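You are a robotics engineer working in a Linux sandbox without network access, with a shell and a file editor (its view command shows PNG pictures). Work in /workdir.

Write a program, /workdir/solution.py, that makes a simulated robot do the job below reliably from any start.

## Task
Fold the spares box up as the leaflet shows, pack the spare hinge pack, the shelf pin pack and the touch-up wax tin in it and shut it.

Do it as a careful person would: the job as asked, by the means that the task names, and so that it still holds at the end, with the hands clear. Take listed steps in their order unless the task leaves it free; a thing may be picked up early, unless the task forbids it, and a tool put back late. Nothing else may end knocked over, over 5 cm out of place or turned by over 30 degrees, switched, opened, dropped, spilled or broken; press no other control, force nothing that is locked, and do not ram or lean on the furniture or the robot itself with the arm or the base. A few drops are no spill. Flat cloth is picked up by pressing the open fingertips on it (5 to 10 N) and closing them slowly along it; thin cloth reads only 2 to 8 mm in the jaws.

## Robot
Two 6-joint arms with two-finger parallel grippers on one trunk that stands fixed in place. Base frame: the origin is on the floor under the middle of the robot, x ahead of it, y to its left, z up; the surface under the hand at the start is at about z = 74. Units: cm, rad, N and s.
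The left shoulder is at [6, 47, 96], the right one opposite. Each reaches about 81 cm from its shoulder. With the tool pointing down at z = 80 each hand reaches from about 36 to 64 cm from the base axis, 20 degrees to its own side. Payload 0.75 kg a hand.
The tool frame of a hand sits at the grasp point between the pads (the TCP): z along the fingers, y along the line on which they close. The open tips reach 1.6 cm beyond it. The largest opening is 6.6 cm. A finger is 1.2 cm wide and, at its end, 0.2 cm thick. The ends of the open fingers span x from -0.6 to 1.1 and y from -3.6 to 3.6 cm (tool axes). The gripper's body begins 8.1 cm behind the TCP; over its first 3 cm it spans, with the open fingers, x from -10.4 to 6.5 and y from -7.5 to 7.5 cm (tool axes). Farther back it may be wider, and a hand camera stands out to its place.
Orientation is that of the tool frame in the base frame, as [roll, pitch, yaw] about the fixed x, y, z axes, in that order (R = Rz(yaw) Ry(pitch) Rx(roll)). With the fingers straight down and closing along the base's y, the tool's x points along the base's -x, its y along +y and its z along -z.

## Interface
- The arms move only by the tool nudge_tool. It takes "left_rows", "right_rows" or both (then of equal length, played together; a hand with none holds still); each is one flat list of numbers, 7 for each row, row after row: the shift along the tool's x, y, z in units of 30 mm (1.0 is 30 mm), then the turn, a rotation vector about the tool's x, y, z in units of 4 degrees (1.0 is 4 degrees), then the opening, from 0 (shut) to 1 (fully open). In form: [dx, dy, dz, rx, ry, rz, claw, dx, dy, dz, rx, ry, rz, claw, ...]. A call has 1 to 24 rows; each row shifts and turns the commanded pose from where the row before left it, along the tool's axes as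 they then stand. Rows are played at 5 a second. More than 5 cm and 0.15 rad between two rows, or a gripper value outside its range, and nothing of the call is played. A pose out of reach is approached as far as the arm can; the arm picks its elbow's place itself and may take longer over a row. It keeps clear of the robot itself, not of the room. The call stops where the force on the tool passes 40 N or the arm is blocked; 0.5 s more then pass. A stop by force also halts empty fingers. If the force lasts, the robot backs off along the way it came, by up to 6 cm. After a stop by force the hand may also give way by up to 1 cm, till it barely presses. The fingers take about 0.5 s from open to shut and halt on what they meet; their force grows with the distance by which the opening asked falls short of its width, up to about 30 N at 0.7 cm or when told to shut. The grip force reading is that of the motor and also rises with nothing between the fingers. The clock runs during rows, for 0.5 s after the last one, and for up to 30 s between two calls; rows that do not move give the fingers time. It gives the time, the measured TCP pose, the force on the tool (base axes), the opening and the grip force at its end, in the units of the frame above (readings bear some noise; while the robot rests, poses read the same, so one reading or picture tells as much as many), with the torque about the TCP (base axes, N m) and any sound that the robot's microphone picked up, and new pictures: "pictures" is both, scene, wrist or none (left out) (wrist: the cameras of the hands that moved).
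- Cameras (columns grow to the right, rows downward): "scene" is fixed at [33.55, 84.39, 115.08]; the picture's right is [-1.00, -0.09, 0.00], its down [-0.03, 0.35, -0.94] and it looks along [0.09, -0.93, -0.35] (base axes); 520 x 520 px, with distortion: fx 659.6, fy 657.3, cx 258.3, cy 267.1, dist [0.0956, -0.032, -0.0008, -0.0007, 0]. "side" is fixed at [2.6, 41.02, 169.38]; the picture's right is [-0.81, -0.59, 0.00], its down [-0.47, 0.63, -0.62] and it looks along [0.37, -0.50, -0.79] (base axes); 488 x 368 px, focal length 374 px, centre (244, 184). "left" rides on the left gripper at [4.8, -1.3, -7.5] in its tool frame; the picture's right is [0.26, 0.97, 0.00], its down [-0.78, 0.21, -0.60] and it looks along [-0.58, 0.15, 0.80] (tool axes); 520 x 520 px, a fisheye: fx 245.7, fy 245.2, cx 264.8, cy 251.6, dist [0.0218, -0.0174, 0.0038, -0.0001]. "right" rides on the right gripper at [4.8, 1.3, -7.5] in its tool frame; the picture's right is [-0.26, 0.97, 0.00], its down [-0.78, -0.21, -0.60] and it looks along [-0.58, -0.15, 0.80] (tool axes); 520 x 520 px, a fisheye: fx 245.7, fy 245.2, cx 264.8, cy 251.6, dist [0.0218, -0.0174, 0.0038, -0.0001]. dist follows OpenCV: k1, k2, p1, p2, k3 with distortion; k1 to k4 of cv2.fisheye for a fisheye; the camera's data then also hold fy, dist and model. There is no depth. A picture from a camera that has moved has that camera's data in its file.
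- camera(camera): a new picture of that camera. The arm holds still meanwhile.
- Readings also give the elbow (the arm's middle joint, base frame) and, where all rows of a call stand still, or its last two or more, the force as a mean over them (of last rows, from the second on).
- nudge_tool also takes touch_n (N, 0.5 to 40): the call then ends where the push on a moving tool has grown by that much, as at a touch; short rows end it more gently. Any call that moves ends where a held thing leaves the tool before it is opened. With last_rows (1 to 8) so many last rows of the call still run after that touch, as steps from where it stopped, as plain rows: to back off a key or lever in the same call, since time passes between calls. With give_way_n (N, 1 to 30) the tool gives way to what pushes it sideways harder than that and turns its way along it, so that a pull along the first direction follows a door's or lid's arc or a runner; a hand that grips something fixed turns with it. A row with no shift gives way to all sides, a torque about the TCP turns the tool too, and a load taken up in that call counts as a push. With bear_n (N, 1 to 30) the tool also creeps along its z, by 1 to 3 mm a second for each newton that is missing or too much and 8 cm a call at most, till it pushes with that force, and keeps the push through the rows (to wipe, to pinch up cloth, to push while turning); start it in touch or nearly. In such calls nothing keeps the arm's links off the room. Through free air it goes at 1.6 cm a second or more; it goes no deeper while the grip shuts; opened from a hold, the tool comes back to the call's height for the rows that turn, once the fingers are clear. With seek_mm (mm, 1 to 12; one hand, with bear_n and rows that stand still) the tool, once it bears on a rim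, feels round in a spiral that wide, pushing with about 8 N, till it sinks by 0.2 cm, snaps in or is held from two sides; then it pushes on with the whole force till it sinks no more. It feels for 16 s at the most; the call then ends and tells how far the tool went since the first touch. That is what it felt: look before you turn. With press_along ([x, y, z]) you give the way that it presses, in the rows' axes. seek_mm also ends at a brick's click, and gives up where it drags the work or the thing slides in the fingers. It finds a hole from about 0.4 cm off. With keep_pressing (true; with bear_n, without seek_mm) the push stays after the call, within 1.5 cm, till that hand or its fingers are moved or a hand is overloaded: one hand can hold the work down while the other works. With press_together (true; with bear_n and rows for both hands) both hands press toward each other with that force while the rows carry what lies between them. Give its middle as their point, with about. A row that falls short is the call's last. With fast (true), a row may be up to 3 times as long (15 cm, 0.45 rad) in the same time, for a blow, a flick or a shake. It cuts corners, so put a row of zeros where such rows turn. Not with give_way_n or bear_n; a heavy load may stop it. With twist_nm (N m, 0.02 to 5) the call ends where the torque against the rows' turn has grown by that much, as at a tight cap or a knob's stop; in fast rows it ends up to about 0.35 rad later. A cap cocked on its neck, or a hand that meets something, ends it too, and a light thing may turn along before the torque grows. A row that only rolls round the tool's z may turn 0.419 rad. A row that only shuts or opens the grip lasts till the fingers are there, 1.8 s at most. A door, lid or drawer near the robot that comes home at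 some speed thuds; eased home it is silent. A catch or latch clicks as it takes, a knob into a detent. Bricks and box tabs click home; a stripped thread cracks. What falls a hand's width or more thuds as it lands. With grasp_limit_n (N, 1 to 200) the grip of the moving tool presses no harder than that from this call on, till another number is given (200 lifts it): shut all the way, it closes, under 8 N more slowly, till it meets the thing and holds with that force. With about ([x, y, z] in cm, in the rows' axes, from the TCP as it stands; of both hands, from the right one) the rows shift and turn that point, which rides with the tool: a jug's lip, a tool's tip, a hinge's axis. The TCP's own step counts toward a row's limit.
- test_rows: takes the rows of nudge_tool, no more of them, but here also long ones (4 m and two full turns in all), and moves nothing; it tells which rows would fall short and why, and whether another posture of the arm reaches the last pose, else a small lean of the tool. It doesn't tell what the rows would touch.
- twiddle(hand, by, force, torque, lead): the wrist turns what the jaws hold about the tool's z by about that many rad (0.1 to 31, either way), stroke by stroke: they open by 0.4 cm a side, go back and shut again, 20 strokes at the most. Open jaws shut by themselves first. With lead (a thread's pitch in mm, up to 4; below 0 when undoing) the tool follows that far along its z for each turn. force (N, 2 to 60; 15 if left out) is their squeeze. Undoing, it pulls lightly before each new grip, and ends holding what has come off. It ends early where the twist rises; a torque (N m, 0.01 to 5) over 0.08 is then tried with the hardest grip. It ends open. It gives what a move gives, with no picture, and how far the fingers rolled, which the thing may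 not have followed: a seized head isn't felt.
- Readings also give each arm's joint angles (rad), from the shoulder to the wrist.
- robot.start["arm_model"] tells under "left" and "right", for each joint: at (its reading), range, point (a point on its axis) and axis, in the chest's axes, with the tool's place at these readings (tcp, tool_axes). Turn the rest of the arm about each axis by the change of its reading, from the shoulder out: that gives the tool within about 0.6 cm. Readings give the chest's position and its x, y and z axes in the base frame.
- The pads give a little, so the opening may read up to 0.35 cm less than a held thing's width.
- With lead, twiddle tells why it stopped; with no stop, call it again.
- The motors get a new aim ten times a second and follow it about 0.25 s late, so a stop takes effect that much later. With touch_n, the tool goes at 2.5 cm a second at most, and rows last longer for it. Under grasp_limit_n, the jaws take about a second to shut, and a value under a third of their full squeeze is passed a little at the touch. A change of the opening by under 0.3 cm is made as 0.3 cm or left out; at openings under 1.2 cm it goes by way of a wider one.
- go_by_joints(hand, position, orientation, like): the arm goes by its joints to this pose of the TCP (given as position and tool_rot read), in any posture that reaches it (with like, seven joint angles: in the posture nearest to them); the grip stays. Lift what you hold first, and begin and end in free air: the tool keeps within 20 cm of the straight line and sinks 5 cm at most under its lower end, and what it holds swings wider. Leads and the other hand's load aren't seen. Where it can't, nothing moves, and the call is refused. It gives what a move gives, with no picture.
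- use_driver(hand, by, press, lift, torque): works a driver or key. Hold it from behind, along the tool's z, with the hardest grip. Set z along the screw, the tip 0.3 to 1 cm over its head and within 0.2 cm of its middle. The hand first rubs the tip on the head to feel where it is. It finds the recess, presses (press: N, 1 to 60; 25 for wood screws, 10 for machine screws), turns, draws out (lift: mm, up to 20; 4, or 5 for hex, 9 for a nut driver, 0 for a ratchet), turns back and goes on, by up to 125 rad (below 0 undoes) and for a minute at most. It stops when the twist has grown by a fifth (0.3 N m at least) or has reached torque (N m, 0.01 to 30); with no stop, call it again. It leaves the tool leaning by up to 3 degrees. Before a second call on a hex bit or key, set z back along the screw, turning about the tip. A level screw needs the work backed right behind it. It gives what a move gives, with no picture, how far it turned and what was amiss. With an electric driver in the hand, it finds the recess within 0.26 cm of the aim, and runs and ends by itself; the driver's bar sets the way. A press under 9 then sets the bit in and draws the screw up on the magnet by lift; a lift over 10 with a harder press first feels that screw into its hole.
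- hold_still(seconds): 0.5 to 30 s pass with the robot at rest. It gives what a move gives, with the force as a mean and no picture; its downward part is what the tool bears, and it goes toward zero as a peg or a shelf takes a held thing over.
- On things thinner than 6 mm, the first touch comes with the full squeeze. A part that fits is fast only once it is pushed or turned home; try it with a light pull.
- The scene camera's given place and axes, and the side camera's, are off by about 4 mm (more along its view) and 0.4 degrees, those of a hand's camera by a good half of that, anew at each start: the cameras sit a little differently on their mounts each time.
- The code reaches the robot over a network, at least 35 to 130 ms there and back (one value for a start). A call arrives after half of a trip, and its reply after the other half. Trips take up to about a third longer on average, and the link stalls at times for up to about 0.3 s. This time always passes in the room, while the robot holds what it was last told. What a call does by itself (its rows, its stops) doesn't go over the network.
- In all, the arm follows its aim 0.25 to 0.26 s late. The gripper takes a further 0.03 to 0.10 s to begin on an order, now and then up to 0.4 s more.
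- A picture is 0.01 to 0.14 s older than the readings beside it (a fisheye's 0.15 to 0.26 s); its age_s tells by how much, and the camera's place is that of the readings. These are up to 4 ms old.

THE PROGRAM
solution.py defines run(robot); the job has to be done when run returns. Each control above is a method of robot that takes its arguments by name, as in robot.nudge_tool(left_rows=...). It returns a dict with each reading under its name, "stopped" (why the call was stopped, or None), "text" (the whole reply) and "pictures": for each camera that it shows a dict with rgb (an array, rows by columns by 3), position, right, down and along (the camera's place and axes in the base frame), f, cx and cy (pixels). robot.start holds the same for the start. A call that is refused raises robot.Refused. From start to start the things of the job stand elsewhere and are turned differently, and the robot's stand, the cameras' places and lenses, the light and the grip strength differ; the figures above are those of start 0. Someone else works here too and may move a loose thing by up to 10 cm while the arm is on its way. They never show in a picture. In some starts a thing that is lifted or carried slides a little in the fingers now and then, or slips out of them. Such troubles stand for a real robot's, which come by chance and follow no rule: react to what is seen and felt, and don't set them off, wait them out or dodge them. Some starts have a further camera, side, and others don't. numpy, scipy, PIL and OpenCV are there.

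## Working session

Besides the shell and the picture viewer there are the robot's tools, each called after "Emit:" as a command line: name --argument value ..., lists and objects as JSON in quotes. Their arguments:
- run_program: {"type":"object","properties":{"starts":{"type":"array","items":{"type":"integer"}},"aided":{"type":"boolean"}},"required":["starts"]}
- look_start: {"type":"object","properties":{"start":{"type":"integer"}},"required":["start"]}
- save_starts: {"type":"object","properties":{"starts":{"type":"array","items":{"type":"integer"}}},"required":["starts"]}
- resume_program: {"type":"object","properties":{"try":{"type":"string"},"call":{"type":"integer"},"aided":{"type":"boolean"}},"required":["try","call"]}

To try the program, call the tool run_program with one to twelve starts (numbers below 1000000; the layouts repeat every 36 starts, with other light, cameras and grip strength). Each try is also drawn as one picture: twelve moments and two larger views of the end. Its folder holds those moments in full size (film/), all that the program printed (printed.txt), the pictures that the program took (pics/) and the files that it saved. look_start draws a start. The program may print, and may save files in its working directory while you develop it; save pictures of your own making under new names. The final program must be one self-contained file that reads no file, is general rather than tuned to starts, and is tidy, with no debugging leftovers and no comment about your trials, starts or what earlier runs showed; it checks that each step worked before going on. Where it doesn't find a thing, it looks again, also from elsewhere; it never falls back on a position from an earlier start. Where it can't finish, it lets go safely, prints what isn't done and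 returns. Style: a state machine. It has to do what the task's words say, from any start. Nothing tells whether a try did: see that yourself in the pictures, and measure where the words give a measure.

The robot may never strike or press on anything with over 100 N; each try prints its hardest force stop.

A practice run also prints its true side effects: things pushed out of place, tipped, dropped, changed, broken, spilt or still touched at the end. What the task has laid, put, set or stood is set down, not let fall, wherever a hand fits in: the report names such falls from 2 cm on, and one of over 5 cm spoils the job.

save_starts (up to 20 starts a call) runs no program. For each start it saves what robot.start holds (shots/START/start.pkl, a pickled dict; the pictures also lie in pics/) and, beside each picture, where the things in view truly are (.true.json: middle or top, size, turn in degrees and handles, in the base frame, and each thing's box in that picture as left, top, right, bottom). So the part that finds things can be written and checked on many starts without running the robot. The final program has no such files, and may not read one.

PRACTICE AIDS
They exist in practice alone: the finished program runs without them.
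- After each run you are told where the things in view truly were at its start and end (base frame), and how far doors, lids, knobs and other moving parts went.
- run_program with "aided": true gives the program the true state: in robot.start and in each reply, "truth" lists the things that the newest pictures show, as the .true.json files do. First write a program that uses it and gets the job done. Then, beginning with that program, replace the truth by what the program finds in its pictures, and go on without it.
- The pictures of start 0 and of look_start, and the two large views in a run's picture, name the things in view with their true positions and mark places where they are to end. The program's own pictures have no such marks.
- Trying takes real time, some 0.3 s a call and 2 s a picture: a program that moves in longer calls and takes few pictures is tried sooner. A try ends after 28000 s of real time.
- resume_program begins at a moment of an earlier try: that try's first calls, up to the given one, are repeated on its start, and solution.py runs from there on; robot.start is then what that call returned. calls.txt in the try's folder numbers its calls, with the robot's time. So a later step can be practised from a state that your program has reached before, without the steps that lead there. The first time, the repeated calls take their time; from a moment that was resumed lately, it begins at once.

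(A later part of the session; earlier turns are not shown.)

```bash
cd /workdir && cat src/f_bench.py
```

```text
# ---------------------------------------------------------------------------------- the bench

EYE = np.array([4.8, 0, -9.1])      # about where a hand's camera is, in tool axes from the tips
CRAMPED = 26.                       # this near its shoulder, an arm is too stiff for work on the table
SLIDE = 2.2                         # how far an item may slide down in the fingers and still be held
HOME = np.array([38., -4, 0])       # where the box is within easy reach of both hands
WALL, COVER = ("front wall", "wall top", "inner wall"), ("back wall", "lid", "flap")
WALL_GRIPS = {"front wall": (0, -8.33, ((-1, 0), (1, 0))),
              "near side": (-9.65, 0, ((0, 1), (0, -1))), "far side": (9.65, 0, ((0, 1), (0, -1)))}


class Act:
    """A move with the hand that is to make it."""

    def __init__(self, move, hand, *details):
        self.move, self.hand, self.details = move, hand, details

    def creases(self):
        """The creases that the move works."""
        if self.move in (lift_front_wall, break_wall_top, roll_wall_over, lock_wall):
            return WALL[::2]
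        if self.move in (raise_back_wall, crease_lid, bring_lid_over):
            return COVER
        return [detail for detail in self.details if isinstance(detail, str)]

    def rehearse(self, box):
        ghost = Ghost(self.hand)
        self.move(box, ghost, *self.details)
        return ghost

    def poses(self, box):
        return self.rehearse(box).poses


Plan = namedtuple("Plan", "cost carrier in_the_way")


def sample(poses):
    return poses[::max(1, len(poses) // 14)] + poses[-1:]


def leeway(hand, poses, shifts=STILL):
    """How much nearer to its platform the robot would let the hand come at these poses."""
    return PLATFORM.gap(hand_points([hand.reckoned(pose) for pose in poses]), shifts) - 1.1


def peering(eye, target, camera):
    """The open hand with its camera at `eye`, pointing at the target."""
    R = axes(np.subtract(target, eye), camera)
    return Pose(eye - R @ EYE, R, OPEN)


class Bench:
    """What is on the table, and how to get about, look at things and find room to work."""

    def __init__(self, robot):
        self.rig = Rig(robot)
        self.tracker = Tracker(self.rig.hands)
        self.items = items()
        self.solids, self.edge, self.bare = [PLATFORM], None, None
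        self.views = {}         # each hand's newest picture
        self.holders = set()    # the hands that are holding the box
        self.packed = set()

    @property
    def box(self):
        return self.tracker.box

    @property
    def loose(self):
        return [item for item in self.items if item.centre is not None and item not in self.packed]

    def hand(self, end):
        """The hand on the side of the front wall (-1) or of the lid (1)."""
        return self.rig.hands[0 if end * self.tracker.flip > 0 else 1]

    def other(self, hand):
        return self.rig.hands[hand is self.rig.hands[0]]

    # ------------------------------------------------------------------ getting about

    def relief(self, without=None):
        """A function that gives the height of the highest thing near each of some points."""
        points = np.vstack([box.cloud() for box in self.tracker.likely_boxes()]
                           + [item.points() for item in self.items if item.centre is not None and item is not without])
        heights = np.full((200, 200), TABLE, np.float32)

        def cells(at):
            return tuple(np.clip(np.rint(at[:, :2] + (50, 100)), 0, 199).astype(int).T)

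        np.maximum.at(heights, cells(points), points[:, 2])
        heights = cv2.dilate(heights, cv2.getStructuringElement(cv2.MORPH_ELLIPSE, (7, 7)))
        return lambda at: heights[cells(at)]

    def clearance(self, hand, poses, cargo=NOTHING):
        """By how much a hand at these poses keeps off the furniture and the other hand."""
        other, points = self.other(hand), hand_points(poses, cargo)
        elbow, wrist = other.forward(other.angles + other.offset)[2][2:4]
        body = np.vstack([hand_points([other.pose]), np.linspace(elbow, wrist, 10)])
        return min(cKDTree(body).query(points)[0].min() - 3, leeway(hand, poses)[0],
                   *(solid.gap(points)[0] - .8 for solid in self.solids))

    def route(self, hand, goal, item=None, cargo=NOTHING):
        """A path through free air to above the goal, as low as the things on the table allow."""
        start, relief, headroom = hand.aim, self.relief(item), 1.2 + SLIDE * bool(item)
        ways = [[start, goal]]
        for x, z in ((34, 0), (28, 0), (34, 90), (28, 98)):
            stops = [pose._replace(p=np.array([x, pose.p[1], max(z, start.p[2], goal.p[2])]))
                     for pose in (start, goal)]
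            ways += [[start, stops[0], stops[1], goal],
                     [start, stops[0], stops[0]._replace(R=goal.R), goal],
                     [start, stops[1]._replace(R=start.R), stops[1], goal]]
        best = min(-.7, self.clearance(hand, [start], cargo) - .5), None
        for stops in ways:
            try:
                path = [start] + [pose for a, b in zip(stops, stops[1:]) for pose in hand.sweep(a, b)]
            except Fault:
                continue
            clouds = [hand_points([pose], cargo) for pose in path]
            heights = maximum_filter1d([pose.p[2] + (relief(cloud) + headroom - cloud[:, 2]).max()
                                        for pose, cloud in zip(path, clouds)], 3)
            path = [raised(pose, max(height, pose.p[2]) - TABLE) for pose, height in zip(path, heights)]
            if all(hand.inverse(pose) is not None for pose in path):
                clear = self.clearance(hand, path[1:], cargo)
                best = max(best, (clear, path), key=lambda way: way[0])
                if clear > 0:
                    break
        if best[1] is None:
            raise Fault(f"no free way for the {hand.name} hand to {np.round(goal.p)}")
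        return best[1]

    def travel(self, hand, goal):
        if strides(hand.aim, goal, .3, 1) > 1 or hand.aim.w != goal.w:
            hand.play(self.route(hand, goal) + [goal], rest=0)

    def park(self, hand):
        if hand not in self.holders:
            side = np.sign(hand.shoulder[1])
            self.travel(hand, Pose(np.array([30, 40 * side, 96]), axes(-Z, -X), OPEN))

    def free(self, hand):
        """Lets go of the card and draws the hand back into free air."""
        hand.relax()
        points = hand_points([hand.pose])
        with suppress(Fault):
            if (points[:, 2] - self.relief()(points)).min() < 2 or hand.width > .1 and hand.squeeze > 3:
                hand.grip(min(OPEN, hand.width + 2 * (hand.width > .1)), rest=3)
                hand.shift(7 * unit(Z - hand.aim.R[:, 2]), step=1.)
        with suppress(Fault):
            hand.anchor()

    # ------------------------------------------------------------------ looking

    def picture(self, hand):
        aim = hand.aim
        hand.play([aim], rest=2)
        if strides(hand.pose, aim, .8, 3) > 1:
            hand.anchor()
            hand.go(aim, rest=3)
        picture = self.rig.robot.camera(camera=hand.name)["pictures"][hand.name]
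        self.views[hand] = View(hand, picture, hand in self.views and self.views[hand].tones)
        return self.views[hand]

    def vantages(self, hand, target, distance, tilts):
        """Poses in free air from which the hand's camera sees the target, each with its joints' way there."""
        box, relief, now = self.box, self.relief(), hand.angles + hand.offset
        for tilt in tilts:
            for bearing in range(0, 360, 60) if tilt else [0]:
                eye = target + distance * box.way(sin(tilt) * sin(bearing), sin(tilt) * cos(bearing), cos(tilt))
                for camera in ((-1, 0), (0, 1), (0, -1), (1, 0)):
                    pose = peering(eye, target, box.way(*camera))
                    q, points = hand.inverse(pose), hand_points([pose])
                    if (q is not None and q[4] > .4 and abs(q[5]) < 2.6 and self.clearance(hand, [pose]) > 1
                            and (points[:, 2] - relief(points)).min() > 1.5):
                        yield pose, np.abs(q - now).sum()

    def tour(self, hand, ranked, count):
        """Takes pictures from the first few of these poses that differ well from each other."""
        been = []
        for pose in ranked:
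            if len(been) < count and all(strides(pose, old, 8, 50) > 1 for old in been):
                try:
                    path = self.route(hand, pose)
                except Fault:
                    continue
                been.append(pose)
                hand.play(path + [pose], rest=0)
                yield self.picture(hand)

    def knows(self, names):
        return all(self.tracker.doubt(name) < SURE for name in names)

    def look(self, hand, *names, here=True):
        """Finds the box's place and the angles of these creases, from elsewhere if need be; gives the picture."""
        if here and self.tracker.see(self.picture(hand)) and self.knows(names):
            return self.views[hand]
        box = self.box
        rim = box.rim()[0][np.isin(SHAPE.panel, [0, *map(NAMES.index, names)])]
        target = (2 * rim[-len(rim) // 3:].mean(0) + box.origin) / 3 if names else box.at(0, 0, 3)
        for hand in [hand] + [self.other(hand)] * (not self.holders):
            self.park(self.other(hand))
            for distance in (23, 33):
                options = [(self.tracker.worth(self.views[hand].imagined(pose), names) - .5 * way, pose)
                           for pose, way in self.vantages(hand, target, distance, (0, 20, 40))]
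                options.sort(key=lambda option: -option[0])
                for view in self.tour(hand, [pose for _, pose in options], 2):
                    if self.tracker.see(view, 13) and self.knows(names):
                        return view
        raise Fault("can't make out the " + (" and the ".join(names) or "box"))

    def perform(self, act):
        """Goes to where a move begins, makes sure of the box's place from there, and makes it."""
        self.park(self.other(act.hand))
        self.travel(act.hand, act.poses(self.box)[0])
        if not self.tracker.see(self.picture(act.hand)):
            self.look(act.hand, here=False)
        if self.hand_slack(act, self.box)[0] < -1.4 or not self.feasible([act], self.box, .02):
            raise Fault("the box has been moved")
        self.travel(act.hand, act.poses(self.box)[0])
        box = self.box
        self.tracker.loosen(.25 if self.holders else .5, {})
        try:
            return act.move(box, act.hand, *act.details)
        except Fault:
            self.tracker.loosen(1, dict.fromkeys(act.creases(), 20))
            raise

    @contextmanager
    def holding(self, act):
        """One hand holds the box down meanwhile."""
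        self.perform(act)
        self.holders.add(act.hand)
        yield
        lifted = act.hand.aim._replace(p=act.hand.aim.p + 9 * Z)
        if self.clearance(act.hand, [act.hand.aim, lifted]) < 1:
            self.park(self.other(act.hand))
        let_go(act.hand)
        self.holders.remove(act.hand)

    # ------------------------------------------------------------------ finding room

    def traces(self, acts, box, stops=()):
        """The points that the hands and the box pass."""
        return np.vstack([hand_points(sample(act.poses(box))) for act in acts]
                         + [place.cloud()[::2] for place in (box, *stops)])

    def box_slack(self, boxes, shifts=STILL):
        """For each shift of them, how many cm of room and table these boxes have to spare."""
        card = np.vstack([box.cloud()[::2] for box in boxes])
        feet = np.array([box.at(u, v) for box in boxes for u in (-7, 7) for v in (-8, 14)])
        return np.min([solid.gap(card, shifts) - .4 for solid in self.solids] + [self.edge.gap(feet, shifts) - 1], 0)

    def hand_slack(self, act, box, shifts=STILL):
        """For each shift of the box, how many cm of room and reach the hand has to spare in an act."""
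        hand, ghost = act.hand, act.rehearse(box)
        points = hand_points(sample(ghost.poses))
        tips = np.array([pose.p for pose in ghost.poses]) - hand.shoulder + shifts[:, None]
        wrists = tips - hand.hand * np.array([pose.R[:, 2] for pose in ghost.poses])
        return np.min([*(solid.gap(points, shifts) - 1.1 for solid in self.solids),
                       self.edge.gap(points[points[:, 2] < TABLE + .7], shifts) - 1,
                       REACH - np.linalg.norm(wrists, axis=2).max(1),
                       (np.linalg.norm(tips[..., :2], axis=2).min(1) - CRAMPED) / 4,
                       leeway(hand, sample(ghost.pushes), shifts) - .7], 0)

    def slack(self, acts, box, shifts=STILL):
        return np.min([self.box_slack([box], shifts), *(self.hand_slack(act, box, shifts) for act in acts)], 0)

    def feasible(self, acts, box, margin=.08):
        """Whether the joints' ranges allow these acts, with a margin (rad)."""
        for act in acts:
            angles = [act.hand.inverse(pose, margin) for pose in act.poses(box)]
            if any(q is None or q[4] < .12 + margin for q in angles) or np.abs(np.diff(angles, axis=0)).max() > 4:
                return False
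        return True

    def in_the_way(self, acts, box, stops=()):
        points = self.traces(acts, box, stops)
        return {item for item in self.loose if item.solid().gap(points)[0] < 1.2}

    def carriers(self, place):
        """The acts that might take the box to a place."""
        box = self.box
        walls = [name for name in WALL_GRIPS if 75 < box[name] < 105]
        if "front wall" in walls:
            walls = ["front wall"]
        for along, lean, end, name in itertools.product((0, 5), (0, 20), (-1, 1), walls):
            u, v, cameras = WALL_GRIPS[name]
            for camera in cameras:
                yield Act(slide, self.hand(end), place, u - along * (not u), v + end * along * (not v), camera, lean)
        if box["front wall"] < 15 and place[2] == box.place[2]:
            for v, lean in ((6, 12), (6, 28), (0, 20), (12, 20), (-6, 20), (18, 20)):
                for end in (-1, 1):
                    yield Act(drag, self.hand(end), place, end, v, lean)

    def carrier(self, place, stops):
        """The act that has the most room for taking the box to a place, and how many cm it lacks."""
        box, best = self.box, (None, 1.1)
        squeeze = max(0, min(0, self.box_slack([box])[0]) - self.box_slack(stops)[0])
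        for act in self.carriers(place):
            lack = max(squeeze, -self.hand_slack(act, box)[0])
            if lack < best[1] and self.feasible([act], box):
                best = act, lack
            if best[1] < .2:
                break
        return best

    def plan(self, acts, bother=2):
        """The cheapest way to get room for these acts: where to take the box and what to put aside.

        The more `bother` it is to move the box, the less room will do.
        """
        box = self.box
        best = Plan(np.inf, None, set())
        spare = self.slack(acts, box)[0]
        if spare > -.8 - bother / 120 and self.feasible(acts, box):
            blocking = self.in_the_way(acts, box)
            best = Plan(8 * len(blocking) + 40 * max(0, -spare), None, blocking)
            if best.cost == 0:
                return best
        turnable = any(75 < box[name] < 105 for name in WALL_GRIPS)
        home = HOME * (1, box.flip, 1)
        shifts = np.array([(x, y, 0) for x in np.arange(27, 52, .75) for y in np.arange(-28, 22, 2.)]) - home
        options = []
        for yaw in [box.place[2], *range(-36, 37, 4)] if turnable else box.place[2:]:
            turned = box.moved(home + (0, 0, yaw))
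            places, spare = turned.place + shifts, self.slack(acts, turned, shifts)
            points = self.traces(acts, turned)
            costs = (bother + 4 * np.maximum(0, 1.5 - spare) + 40 * np.maximum(0, -spare)
                     + sum(8 * (item.solid().gap(points, shifts) < 2) for item in self.loose)
                     + .1 * np.linalg.norm((places - box.place) * (1, 1, .3), axis=1)
                     + .15 * np.linalg.norm((places - home) * (1, 1, .5), axis=1))
            options += [(cost, place) for cost, place, fits in zip(costs, places, spare > -.8) if fits]
        options.sort(key=lambda option: option[0])
        unturned = [(cost, place) for cost, place in options[120:] if place[2] == box.place[2]]
        for cost, place in options[:120:2] + unturned[:20:2]:
            if cost < best.cost and self.feasible(acts, box.moved(place)):
                stops = waypoints(box, place)[::-3]
                carrier, lack = self.carrier(place, stops)
                if carrier:
                    there = self.in_the_way(acts, box.moved(place))
                    underway = self.in_the_way([carrier], box, stops)
                    best = min(best, Plan(cost + 10 * lack + 8 * len(underway - there), carrier, there | underway),
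                               key=lambda plan: plan.cost)
        return best

    def arrange(self, *acts, then=()):
        """Makes room for these acts, and for those that follow if it can, by moving the box and the items."""
        if not acts:
            return
        for bother in (2, 2, 8, 20, 40, 60):
            plan = self.plan(acts + then, bother)
            if then and plan.cost > 40:
                plan = min(plan, self.plan(acts, bother), key=lambda option: option.cost)
            if plan.cost == np.inf:
                raise Fault("no room to work")
            for item in plan.in_the_way:
                self.put_aside(item)
            if not plan.carrier:
                return
            self.perform(plan.carrier)
            self.tracker.mean[PLACE] = plan.carrier.details[0]
            self.tracker.forget(PLACE, [2, 2, 6])
            self.look(plan.carrier.hand)
        raise Fault("the box won't go where there is room")

    # ------------------------------------------------------------------ the loose things

    def sweep_table(self, hand):
        """Pictures of the table from high up: the middle, the back, the front and the hand's own end."""
        side = np.sign(hand.shoulder[1])
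        self.park(self.other(hand))
        for eye, target in (((33, 8, 114), (39, 0)), ((35, 12, 114), (58, 0)), ((33, 14, 112), (24, 4)),
                            ((34, 38, 114), (37, 42)), ((38, 38, 114), (62, 38))):
            self.travel(hand, peering(np.array(eye) * (1, side, 1), (target[0], target[1] * side, TABLE), -X))
            yield self.picture(hand)

    def sight(self, item, view, within=.15):
        """Whether the picture shows the item well enough to grasp it."""
        self.tracker.place_camera(view)
        item.error = np.inf
        item.spot(view)
        return item.error < within

    def locate(self, item):
        """Finds an item: where it was last seen, else all over the table."""
        for within in (.15, .25, .35):
            if item.centre is not None:
                hand = self.nearest(item)
                self.park(self.other(hand))
                for distance in (24, 34):
                    options = sorted(self.vantages(hand, item.centre, distance, (0, 20, 38)),
                                     key=lambda option: option[1] + 5 * option[0].R[2, 2])
                    before = item.centre
                    views = self.tour(hand, [pose for pose, _ in options], 2)
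                    if any(self.sight(item, view, within) for view in views):
                        return
                if item.error < np.inf and np.linalg.norm(item.centre - before) > 3:
                    continue
            item.error = np.inf
            for hand in self.rig.hands:
                for view in self.sweep_table(hand):
                    item.spot(view)
        raise Fault("can't find the " + item.name)

    def nearest(self, item):
        return min(self.rig.hands, key=lambda hand: np.linalg.norm(hand.shoulder - item.centre))

    def grasps(self, item, hand):
        """The most upright poses in which the hand can take the item across its width, the best first."""
        others = [other.solid() for other in self.loose if other is not item]
        card = cKDTree(self.box.cloud())
        yaws = item.yaw + np.arange(0, 360, 30 if item.round else 180)
        for lean, roll in sorted(itertools.product(range(0, 41, 8), (0, 6, 12)), key=lambda t: t[0] + 2.5 * t[1]):
            centre = item.centre + (max(.6, item.lying[2] - 2.2) + .6 * sin(lean) + 2.3 * sin(roll)) * Z
            found = []
            for yaw, ahead, aside in itertools.product(yaws, {lean, -lean}, {roll, -roll}):
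                along, across, _ = spin(Z, yaw).T
                pose = Pose(centre, axes(along * sin(ahead) + across * sin(aside) - Z * cos(lean), along), OPEN)
                points, q = hand_points([pose]), hand.inverse(pose)
                if (q is not None and abs(q[5]) < 2.8 and self.clearance(hand, [pose]) > 0
                        and np.linalg.norm(pose.p - hand.hand * pose.R[:, 2] - hand.shoulder) < REACH + .5):
                    room = min(card.query(points)[0].min() - .5, *(s.gap(points)[0] for s in others), 1)
                    found.append((abs(q[5]) - 4 * room, pose))
            if found:
                return [pose for _, pose in sorted(found, key=lambda option: option[0])]
        raise Fault("can't reach the " + item.name)

    def approach(self, item, hand):
        """Brings the hand right above an item, looks at it from there and gives the pose for grasping it."""
        for _ in range(4):
            self.park(self.other(hand))
            aimed, before = self.grasps(item, hand)[0], item.centre
            self.travel(hand, drawn_back(aimed, 9))
            if not self.sight(item, self.picture(hand)):
                self.locate(item)
            if np.linalg.norm(item.centre - before) < 1.5:
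                self.park(self.other(hand))
                self.travel(hand, drawn_back(aimed, 9))
                return min(self.grasps(item, hand), key=lambda pose: strides(pose, aimed, 1, 1))
        raise Fault(f"the {item.name} won't keep still")

    def pick(self, item, hand):
        """Takes hold of an item, after a last look with the fingers about to pass it."""
        doubted = None
        for _ in range(4):
            grasp = self.approach(item, hand)
            hand.go(drawn_back(grasp, item.lying[2] + 1))
            hand.settle(grasp.R[:, :2].T, .2)
            view = self.picture(hand)
            self.tracker.place_camera(view)
            if item.stays(view) or doubted is not None and np.linalg.norm(item.centre - doubted) < .7:
                break
            doubted = item.centre
            hand.go(drawn_back(grasp, 9))
        else:
            raise Fault(f"the {item.name} won't keep still")
        hand.go(grasp, step=.8)
        if hand.pose.p[2] > grasp.p[2] + 1:
            raise Fault("a finger has landed on the " + item.name)
        hand.grip(0, rest=4, grasp_limit_n=20)
        hand.relax()
        if not -.8 < hand.width - item.lying[1] < .5:
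            raise Fault("missed the " + item.name)

    def carry(self, item, hand, goal):
        """Carries the held item low over the table and sets it down with the hand at `goal`.

        The grip is eased for the last of the way, so that an item that has slid down can slide back.
        """
        start, width = hand.aim, hand.width
        cargo = (item.points() - start.p) @ start.R
        path = self.route(hand, goal, item, cargo)
        try:
            hand.play(path + glide(path[-1], [goal._replace(p=goal.p + SLIDE * Z)], 1.2), carrying=True)
            hand.settle((X, Y), .2)
            hand.grip(0, rest=3, grasp_limit_n=5)
            hand.go(goal, step=.3, carrying=True)
        finally:
            shift = goal.R @ start.R.T
            item.centre = (hand.pose.p + shift @ (item.centre - start.p)) * (1, 1, 0) + TABLE * Z
            item.yaw += np.degrees(turn_of(shift)[2])
        if hand.width < width - 1:
            raise Fault("lost the " + item.name)
        hand.grip(min(OPEN, width + 1), rest=3)
        hand.relax()
        hand.shift(-8 * goal.R[:, 2], step=1.2, rest=0)

    @contextmanager
    def in_hand(self, item, hand):
        """Picks an item up, and puts it back if it can't be set down as planned."""
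        self.pick(item, hand)
        origin = hand.aim
        try:
            yield
        except Fault:
            if hand.squeeze > 3 and hand.width > item.lying[1] - 1:
                self.carry(item, hand, origin)
            raise

    def put_aside(self, item):
        """Sets an item down on bare table, out of the way of the box and within easy reach."""
        self.locate(item)
        hand = self.nearest(item)
        with self.in_hand(item, hand):
            self.carry(item, hand, self.free_spot(item, hand))

    def free_spot(self, item, hand):
        start = hand.aim
        taken = cKDTree(np.vstack([self.box.cloud(), *(o.points() for o in self.loose if o is not item)]))
        ring = np.array([(7 * cos(a), 7 * sin(a), 0) for a in range(0, 360, 30)])
        spots = [np.array([x, y * np.sign(hand.shoulder[1]), TABLE])
                 for x in range(30, 56, 3) for y in range(24, 60, 3)]
        spots = [spot for spot in spots if (self.bare.query(spot + ring)[0] < 1).mean() > .85
                 and taken.query(spot)[0] > 9.5 and all(solid.gap(spot + ring + 6 * Z)[0] > 3 for solid in self.solids)]
        spots.sort(key=lambda spot: .15 * np.linalg.norm(spot - item.centre) - min(abs(spot[1]), 50))
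        along = unit(start.R[:, 0] * (1, 1, 0))
        level = axes(start.R[:, 2] - np.cross(Z, along) * (np.cross(Z, along) @ start.R[:, 2]), along)
        for spot in spots:
            goal = Pose(spot + (start.p - item.centre), level, 0)
            if hand.inverse(goal) is not None and self.clearance(hand, [goal]) > 0:
                return goal
        raise Fault("nowhere to put the " + item.name)
```

```bash
cd /workdir && cat src/g_job.py
```

```text
# ---------------------------------------------------------------------------------- the job

SIDES = ["far side", "near side"]
EARS = ["far front ear", "near front ear", "far back ear", "near back ear"]
WINGS = ["far wing", "near wing"]


def reach_berth(box, hand, u, v, camera):
    """Where the hand sets an item down in the box."""
    hand.go(box.hand(u, v, 9, camera, 0, 6), box.hand(u, v, .9, camera, 0, 6))


class Job(Bench):
    """The state machine. Each state checks its own work and gives the next state."""

    def __init__(self, robot):
        super().__init__(robot)
        self.state, self.failed, self.faults = self.survey, None, Counter()

    @property
    def order(self):
        return [self.survey, self.sides, self.crease_inner_wall, self.ears, self.front_wall, self.back_wall,
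                self.lid_flaps, self.pack, self.lift_lid, self.shut, self.tuck, self.check]

    # ------------------------------------------------------------------ taking stock

    def find_blank(self, view):
        """Looks for the flat blank anywhere before the robot, either way round."""
        trials = []
        for flip in (1, -1):
            trial = copy.copy(self.tracker)
            trial.flip, trial.mean, trial.spread = flip, self.tracker.mean.copy(), self.tracker.spread.copy()
            trial.mean[PLACE] = 40, -5 * flip, 0
            trial.forget(PLACE, [9, 9, 30])
            trial.forget(JITTER, [.06] * 3 + [.002] * 3)
            trial.mean = trial.search(view, 26, 48)
            trials.append((trial.fit(view, trial.mean.copy(), (25, 20, 14, 9, 6, 4)), flip))
        fit, flip = max(trials, key=lambda trial: trial[0].quality)
        if fit.quality > .65:
            self.tracker.flip = flip
            self.tracker.adopt_fit(view, fit)
        return fit.quality > .65

    def map_room(self, views):
        """Finds the table, the leaflet and the items in the pictures from high up."""
        for view in views:
            self.tracker.place_camera(view)
        box = self.box
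        self.edge = find_table_edge(views, box)
        grid = np.array([(x, y, TABLE) for x in range(15, 70) for y in range(-70, 71)])
        self.bare = cKDTree(grid[table_evidence(views, box, grid) < 0])
        self.solids = [PLATFORM, find_leaflet([views[1], views[6]], box)]
        if self.solids[1] is None:
            raise Fault("can't find the leaflet")
        for item in self.items:
            item.error = np.inf
            for view in views:
                item.spot(view)

    def calibrate(self, end):
        """Learns a hand's errors from pictures of the blank in several postures, and from a touch."""
        hand, box, options = self.hand(end), self.box, []
        self.park(self.other(hand))
        for distance in (19, 28, 37):
            if len(options) < 12:
                options += [pose for v in (6 + 14 * end, 6 + 2 * end)
                            for pose, _ in self.vantages(hand, box.at(0, v), distance, (0, 40))]
        joints, chosen = np.array([hand.solve(pose) for pose in options]), [0]
        while len(chosen) < 5:
            chosen.append(np.linalg.norm(joints[:, None] - joints[chosen], axis=2).min(1).argmax())
        for view in self.tour(hand, [options[k] for k in sorted(chosen, key=lambda k: joints[k, 5])], 5):
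            self.tracker.see(view, 13)
        above, height = self.touch_spot(hand, (0, end))
        self.travel(hand, above)
        hand.go(raised(above, height + 1.1), rest=0)
        hand.go(raised(above, height - .8), step=.3, rest=2)
        self.tracker.touch(hand, TABLE + height)
        hand.go(above, rest=0)

    def touch_spot(self, hand, camera):
        """A pose over flat card or bare table near the hand's place of work, and the height under it."""
        box, usual = self.box, np.array([38, 10.5 * np.sign(hand.shoulder[1]), TABLE])
        ring = np.array([(r * cos(a), r * sin(a), 0) for r in (1, 2.5) for a in range(0, 360, 45)])
        options = []
        for spot in usual + np.array([(x, y, 0) for x in range(-10, 9, 2) for y in range(-16, 17, 2)]):
            card = SHAPE.label(box.local(spot + ring)) >= 0
            pose = box.hand(*box.local(spot)[:2], 6, camera)
            if ((card.all() or not card.any()) and self.edge.gap(spot + ring)[0] > 1
                    and all(item.solid().gap(spot + ring)[0] > 5 for item in self.loose)
                    and np.linalg.norm((spot - hand.shoulder)[:2]) < 54
                    and self.clearance(hand, [pose, raised(pose, 0)]) > 1):
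                options.append((np.linalg.norm(spot - usual) - 8 * card[0], pose, CARD * card[0]))
        return min(options, key=lambda option: option[0])[1:]

    def survey(self):
        views, found = [], False
        for hand in self.rig.hands:
            hand.anchor()
        for hand in self.rig.hands:
            for view in self.sweep_table(hand):
                views.append(view)
                if found:
                    self.tracker.see(view, 13)
                else:
                    found = self.find_blank(view)
        if not found:
            raise Fault("can't find the blank")
        self.map_room(views)
        for end in (1, -1):
            self.calibrate(end)
        self.map_room(views)
        for item in self.items:
            if item.centre is None:
                self.locate(item)
        return self.sides

    # ------------------------------------------------------------------ folding

    def prising(self, name, dip=2.4, top=52):
        end = 1 if PANELS[name].parent == "lid" else -1
        camera = (0, end) if name in SIDES + WINGS else (-1, 0)
        return Act(prise, self.hand(end), name, camera, 4 * (name in SIDES), dip, top)

    def strip(self, hand):
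        """Lays down card that has come up with a fingertip, and pins it while that hand lifts."""
        end = 1 if hand is self.hand(-1) else -1
        u, v, _ = self.box.local(hand.aim.p)
        pin = Act(press, self.other(hand), end, v + end * (12 - abs(u) / 3), 30, 18, -.4 * u)
        hand.go(raised(hand.aim, .4), step=.8)
        self.holders.add(hand)
        self.tracker.loosen(1.5, {})
        with self.holding(pin):
            hand.shift(8 * Z, step=.6)
            self.holders.remove(hand)

    def prise_up(self, name, enough, *then):
        """Prises a panel up till it stays this high, then makes room for the acts that follow."""
        dips, dip = itertools.cycle((3.1, 2.4, 3.6, 1.9)), 2.4
        for attempt in range(9):
            before = self.box[name]
            if before > enough:
                self.arrange(*then)
                return
            top = 32 if before < 6 and name.startswith("far") else 52
            act = self.prising(name, dip, top)
            if not attempt or self.slack([act], self.box)[0] < -.8:
                self.arrange(act, then=then)
            self.perform(act)
            self.tracker.expect(name, before + .3 * top, 10)
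            if PANELS[name].parent == "lid":
                self.tracker.loosen(0, {"back wall": 4, "lid": 2})
            if not self.tracker.see(self.picture(act.hand), 13):
                self.strip(act.hand)
            if not self.knows([name]):
                self.look(act.hand, name, here=False)
            if self.box[name] < before + 4:
                dip = next(dips)
        raise Fault(f"the {name} won't come off the table")

    def fold_to(self, name, least, aim, top, act_for, jostled=()):
        """Overfolds a panel, further each time, till it comes to rest at `least` degrees or more."""
        for _ in range(4):
            act = act_for(top)
            self.perform(act)
            self.tracker.expect(name, aim - 4, 13)
            for other, angle, doubt in jostled:
                self.tracker.expect(other, angle, doubt)
            self.look(act.hand, name)
            if self.box[name] >= least:
                return
            top = min(top + min((aim - self.box[name]) / 2, 10), 168)
        raise Fault(f"the {name} won't stay up")

    def side_acts(self, name, top=152):
        return Act(press, self.hand(1), 1, 4, 25), Act(fold_over, self.hand(-1), name, (0, 1), -4, 12, top, 20)

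    def sides(self):
        while todo := [name for name in SIDES if self.box[name] < 82]:
            name = min(todo, key=lambda side: self.plan([self.prising(side), *self.side_acts(side)]).cost)
            hold, push = self.side_acts(name)
            self.prise_up(name, 23, hold, push)
            ears = [(ear, -30, 12) for ear in EARS if PANELS[ear].parent == name]
            with self.holding(hold):
                self.fold_to(name, 82, 92, 150, lambda top: self.side_acts(name, top)[1], ears)
        return self.crease_inner_wall

    def crease_inner_wall(self):
        """Gives the inner wall its first crease while there is still room for the hand."""
        self.prise_up("inner wall", 17)
        return self.ears

    def ears(self):
        for name in EARS:
            u, end = np.sign(PANELS[name].crease[:2]).astype(int)
            side, hand = PANELS[name].parent, self.hand(end)
            if self.tracker.doubt(name) > 4:
                self.look(hand, name, here=False)
            if self.box[name] < 70:
                def sweep(top):
                    return Act(sweep_ear, hand, name, 21 if u > 0 else 12, top)

                hold = Act(clamp, self.other(hand), -end, u, *((6, 25) if end < 0 else (-1.5, 15)))
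                self.arrange(hold, sweep(150))
                with self.holding(hold):
                    self.tracker.expect(side, 90, 2)
                    self.tracker.loosen(0, {ear: 6 for ear in EARS if PANELS[ear].parent == side})
                    self.look(hand, name, here=False)
                    self.fold_to(name, 70, 85, 150, sweep)
                self.tracker.loosen(.3, {side: 3})
        return self.front_wall

    def front_wall(self):
        hand = self.hand(-1)
        hold = Act(press, self.hand(1), 1, 3.5, 35)
        lift, crack, roll = (Act(move, hand) for move in (lift_front_wall, break_wall_top, roll_wall_over))

        def expect(angles, doubts):
            for expectation in zip(WALL, angles, doubts):
                self.tracker.expect(*expectation)

        def cracked():
            return self.box["wall top"] + self.box["inner wall"] > 60

        self.arrange(hold, lift, crack, roll)
        with self.holding(hold):
            if self.box["front wall"] < 15:
                self.perform(lift)
                expect((37, 4, min(self.box["inner wall"], 38)), (8, 1, 6))
                self.look(hand, "front wall")
            if self.box["front wall"] < 75:
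                for act in (crack, Act(break_wall_top, hand, 5.05)):
                    if not cracked():
                        expect((22, 58, 22) if self.perform(act) else (42, 18, 22), (6, 1, 12))
                        self.look(hand, "front wall", "inner wall")
                if not cracked():
                    raise Fault("the wall's top crease hasn't given")
                self.rig.clicks = 0
                if not .5 < self.perform(roll) < DOUBLED:
                    expect((55, 58, 50), (18, 3, 20))
                    raise Fault("the inner wall hasn't come down")
                expect((90, 80, 100), (4, 2, 2))
            for ear in EARS[:2]:
                self.tracker.expect(ear, 90, 1)
            for height, lean in ((3, 14), (2, 16), (3.5, 18), (1.2, 12), (2, -8)):
                if self.rig.clicks >= 2:
                    break
                self.perform(Act(lock_wall, hand, height, lean))
                if not self.rig.clicks:
                    expect((72, 64, 80), (20, 10, 22))
                    self.look(hand, "front wall", here=False)
                    if self.box["front wall"] < 75:
                        raise Fault("the front wall has sprung open")
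                    expect((90, 80, 100), (4, 2, 2))
        self.look(hand, "front wall")
        if self.rig.clicks < 1 or abs(self.box["front wall"] - 90) > 8:
            raise Fault("the tabs haven't gone into their slots")
        return self.back_wall

    def back_wall(self):
        """Stands the back wall up, with the flap for a handle."""
        hand = self.hand(1)
        hold, up = Act(press, self.hand(-1), -1, -2, 25), Act(raise_back_wall, hand)
        self.prise_up("flap", 10, hold, up)
        with self.holding(hold):
            self.perform(up)
            for expectation in (("back wall", 1, 3), ("lid", 2, 3), ("flap", 30, 10)):
                self.tracker.expect(*expectation)
            self.look(hand, "lid", "flap")
        return self.lid_flaps

    def lid_flaps(self):
        hand, hold = self.hand(1), Act(press, self.hand(-1), -1, 16.2, 30)
        for name, camera, lean, dwell, least, aim, first in (
                *((wing, (0, -1), 12, 15, 90, 96, 149) for wing in WINGS), ("flap", (-1, 0), 0, 0, 58, 68, 128)):
            def push(top):
                return Act(fold_over, hand, name, camera, 0, lean, top, dwell)

            if self.box[name] < least:
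                self.prise_up(name, 23, hold, push(first))
                with self.holding(hold):
                    self.tracker.expect("back wall", 0, 1)
                    self.tracker.expect("lid", 0, 1)
                    self.fold_to(name, least, aim, first, push)
                self.tracker.loosen(.2, {"back wall": 2, "lid": 2})
        return self.pack

    # ------------------------------------------------------------------ packing and shutting

    def stow(self, item):
        """Sets an item down in its berth, and gives the hand that did."""
        self.locate(item)
        hand = self.nearest(item)
        if self.grasps(item, hand)[0].R[2, 2] > -.999:
            self.put_aside(item)
            self.locate(item)
        berth = Act(reach_berth, hand, *item.berth, (0, -1 if hand is self.hand(-1) else 1))
        self.arrange(berth)
        self.look(hand, here=False)
        with self.in_hand(item, hand):
            goal = berth.poses(self.box)[-1]
            self.carry(item, hand, goal._replace(p=hand.aim.p[2] * Z + goal.p * (1, 1, 0) + CARD * Z, w=0))
        return hand

    def in_box(self, item, view):
        """Whether this picture, or else a closer look, shows the item in the box."""
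        if not self.sight(item, view, .3):
            self.locate(item)
        return (np.abs(self.box.local(item.points())) < (9.7, 8.6, 5.2)).all()

    def pack(self):
        for item in self.items:
            if item not in self.packed:
                hand = self.stow(item)
                self.tracker.loosen(1, {})
                view, due = self.look(hand, here=False), self.packed | {item}
                self.packed = {thing for thing in due if self.in_box(thing, view)}
                if missing := due - self.packed:
                    raise Fault(f"the {missing.pop().name} isn't in the box")
        return self.lift_lid

    def lift_lid(self):
        """Gives the lid its crease, which also leaves its end off the table."""
        hand = self.hand(1)
        hold, lift = Act(press, self.hand(-1), -1, 11.6, 28), Act(crease_lid, hand)
        for _ in range(3):
            if lid_section(self.box)[2] > 7.5 and self.box["lid"] > 7:
                return self.shut
            self.arrange(hold, lift)
            with self.holding(hold):
                self.tracker.expect("back wall", 0, 1)
                self.perform(lift)
            self.tracker.expect("back wall", 3, 3)
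            self.tracker.expect("lid", 18, 8)
            self.look(hand, "lid", here=False)
        raise Fault("the lid won't come off the table")

    def shut(self):
        """Brings the lid most of the way over, with the box held down by its front wall."""
        front, back = self.hand(-1), self.hand(1)
        braces = [Act(press, front, -1, -8.75, 42, 12, 0, 5.5)] * (lid_gap(self.box) > 55)
        over = Act(bring_lid_over, back, 45)
        self.arrange(*braces, over, Act(tuck_reach, front))
        for brace in braces:
            self.perform(brace)
            self.holders.add(front)
        self.perform(over)
        self.holders = {back}
        if braces:
            back.wait(15)
            front.bear(0 * Z)
            front.go(*(self.box.hand(0, v, z, (0, 1), 42) for v, z in ((-9.5, 7), (-15, 9))), step=1.)
        for name in EARS[2:]:
            self.tracker.expect(name, 90, 1)
        return self.tuck

    def tuck(self):
        """With the lid nearly down, pushes the flap inside the front wall and presses the lid home."""
        front, back = self.hand(-1), self.hand(1)
        held, asked = self.box, 45
        for attempt in range(3):
            back.play([astride_fold(held, gap) for gap in span(asked, 27, 2.5)], rest=3)
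            self.look_at_lid(27, (self.box["flap"], 12), "flap")
            box, gap, flap = self.box, lid_gap(self.box), self.box["flap"]
            if gap > 35:
                raise Fault("the lid hasn't come down")
            self.travel(front, raised(box.hand(0, -17, 0, (0, 1), 45), 11))
            front.go(on_flap(box, gap, flap - 22, 3.1), step=1.)
            front.load = box.way(0, 6 + 2 * attempt)
            front.play([on_flap(box, np.interp(angle, (flap, 108), (gap, gap - 2)), angle, 3.1)
                        for angle in span(flap - 22, 108, 7)], rest=2)
            gaps, asked = span(gap, 10, 1.6), 10 - max(0, gap - 27)
            self.rig.play({back: [astride_fold(held, g + asked - 10) for g in gaps],
                           front: [on_flap(box, min(g, gap - 2), 108, np.interp(g, (10, 17), (1.6, 3.1)))
                                   for g in gaps]}, rest=2)
            front.relax()
            front.shift(box.way(0, -7, 2.5), step=.8)
            if self.flap_is_in():
                break
        else:
            raise Fault("the flap won't go in")
        back.play([astride_fold(held, gap) for gap in span(asked, asked - 8, 2)])
        self.tracker.expect("lid", 92 - self.box["back wall"], 3)
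        self.travel(front, Act(press_home, front).poses(self.box)[0])
        press_home(self.box, front)
        back.shift(box.way(0, .8, 1), step=.5, rest=0)
        back.shift(9 * Z, step=1., rest=0)
        self.holders.clear()
        return self.check

    def look_at_lid(self, gap, flap, *names):
        """Measures the lid, which should be about `gap` degrees from shut on an upright back wall."""
        self.tracker.loosen(.6, {})
        for expectation in (("back wall", 89, 2), ("lid", 91 - gap, 6), ("flap", *flap)):
            self.tracker.expect(*expectation)
        self.look(self.hand(-1), "lid", *names, here=False)

    def flap_is_in(self):
        """Looks at the lid's height, then from right above for a flap before the front wall."""
        front = self.hand(-1)
        self.look_at_lid(10, (75, 28))
        self.tracker.expect("flap", 75, 28)
        self.travel(front, peering(self.box.at(0, -8, 27), self.box.at(0, -4, 5), self.box.way(0, 1)))
        self.look(front)
        edge = self.box.local(self.box.folded(np.array([[0, 34.65, CARD / 2]])))[0]
        if lid_gap(self.box) > 15 or self.tracker.doubt("flap") < UNSURE and edge[1] < -9.3:
            return False
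        self.tracker.expect("flap", 90, 3)
        return True

    def check(self):
        """Makes sure that the lid stays level with the hands off it."""
        front = self.hand(-1)
        for attempt in range(3):
            self.tracker.expect("back wall", 88, 2)
            self.tracker.expect("lid", 90, 10)
            self.tracker.loosen(.7, {})
            front.wait(10)
            self.look(front, "lid", here=False)
            if not 2 < lid_gap(self.box) < 12 or attempt == 2:
                break
            self.perform(Act(press_home, front, .4 * (attempt + 1)))
        if lid_gap(self.box) > 5:
            raise Fault("the lid hasn't stayed shut")
        for hand in self.rig.hands:
            self.park(hand)

    # ------------------------------------------------------------------ running

    def recover(self):
        """Frees the hands and finds the box again, then takes the work up where it failed."""
        self.holders.clear()
        for hand in sorted(self.rig.hands, key=lambda hand: hand.load[2], reverse=True):
            self.free(hand)
        if self.faults[self.failed] > 5 or self.faults.total() > 20:
            return self.give_up
        if self.failed in (self.tuck, self.check):
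            for expectation in zip(COVER, (55, 35, 70), (15, 18, 20)):
                self.tracker.expect(*expectation)
        if self.failed != self.survey:
            doubts = {name: 3 for name in CREASES if self.tracker.doubt(name) < SURE}
            if self.failed == self.front_wall:
                doubts.update(dict.fromkeys(WALL[::2], 15))
            self.tracker.loosen(1, doubts)
            self.find_box_again()
            for name in CREASES:
                if self.tracker.doubt(name) > 8:
                    with suppress(Fault):
                        self.look(self.hand(1 if PANELS[name].crease[1] > 0 else -1), name, here=False)
        return self.lift_lid if self.failed in (self.shut, self.tuck, self.check) else self.failed

    def find_box_again(self):
        """Looks for the box where it was, else all over the table."""
        with suppress(Fault):
            self.look(self.hand(1), here=False)
            return
        if not any(self.tracker.see(view, 26) for hand in self.rig.hands for view in self.sweep_table(hand)):
            raise Fault("can't find the box")

    def give_up(self):
        names = [state.__name__.replace("_", " ") for state in self.order[self.order.index(self.failed):]]
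        print("Not done:", ", ".join(names))
        for hand in self.rig.hands:
            with suppress(Fault):
                self.park(hand)

    def step(self):
        try:
            self.state = self.state()
        except (Fault, ValueError) as fault:
            print(f"{self.state.__name__}: {fault}")
            if self.state != self.recover:
                self.failed = self.state
            self.faults[self.failed] += 1
            self.state = self.recover


def run(robot):
    job = Job(robot)
    while job.state:
        job.step()
```

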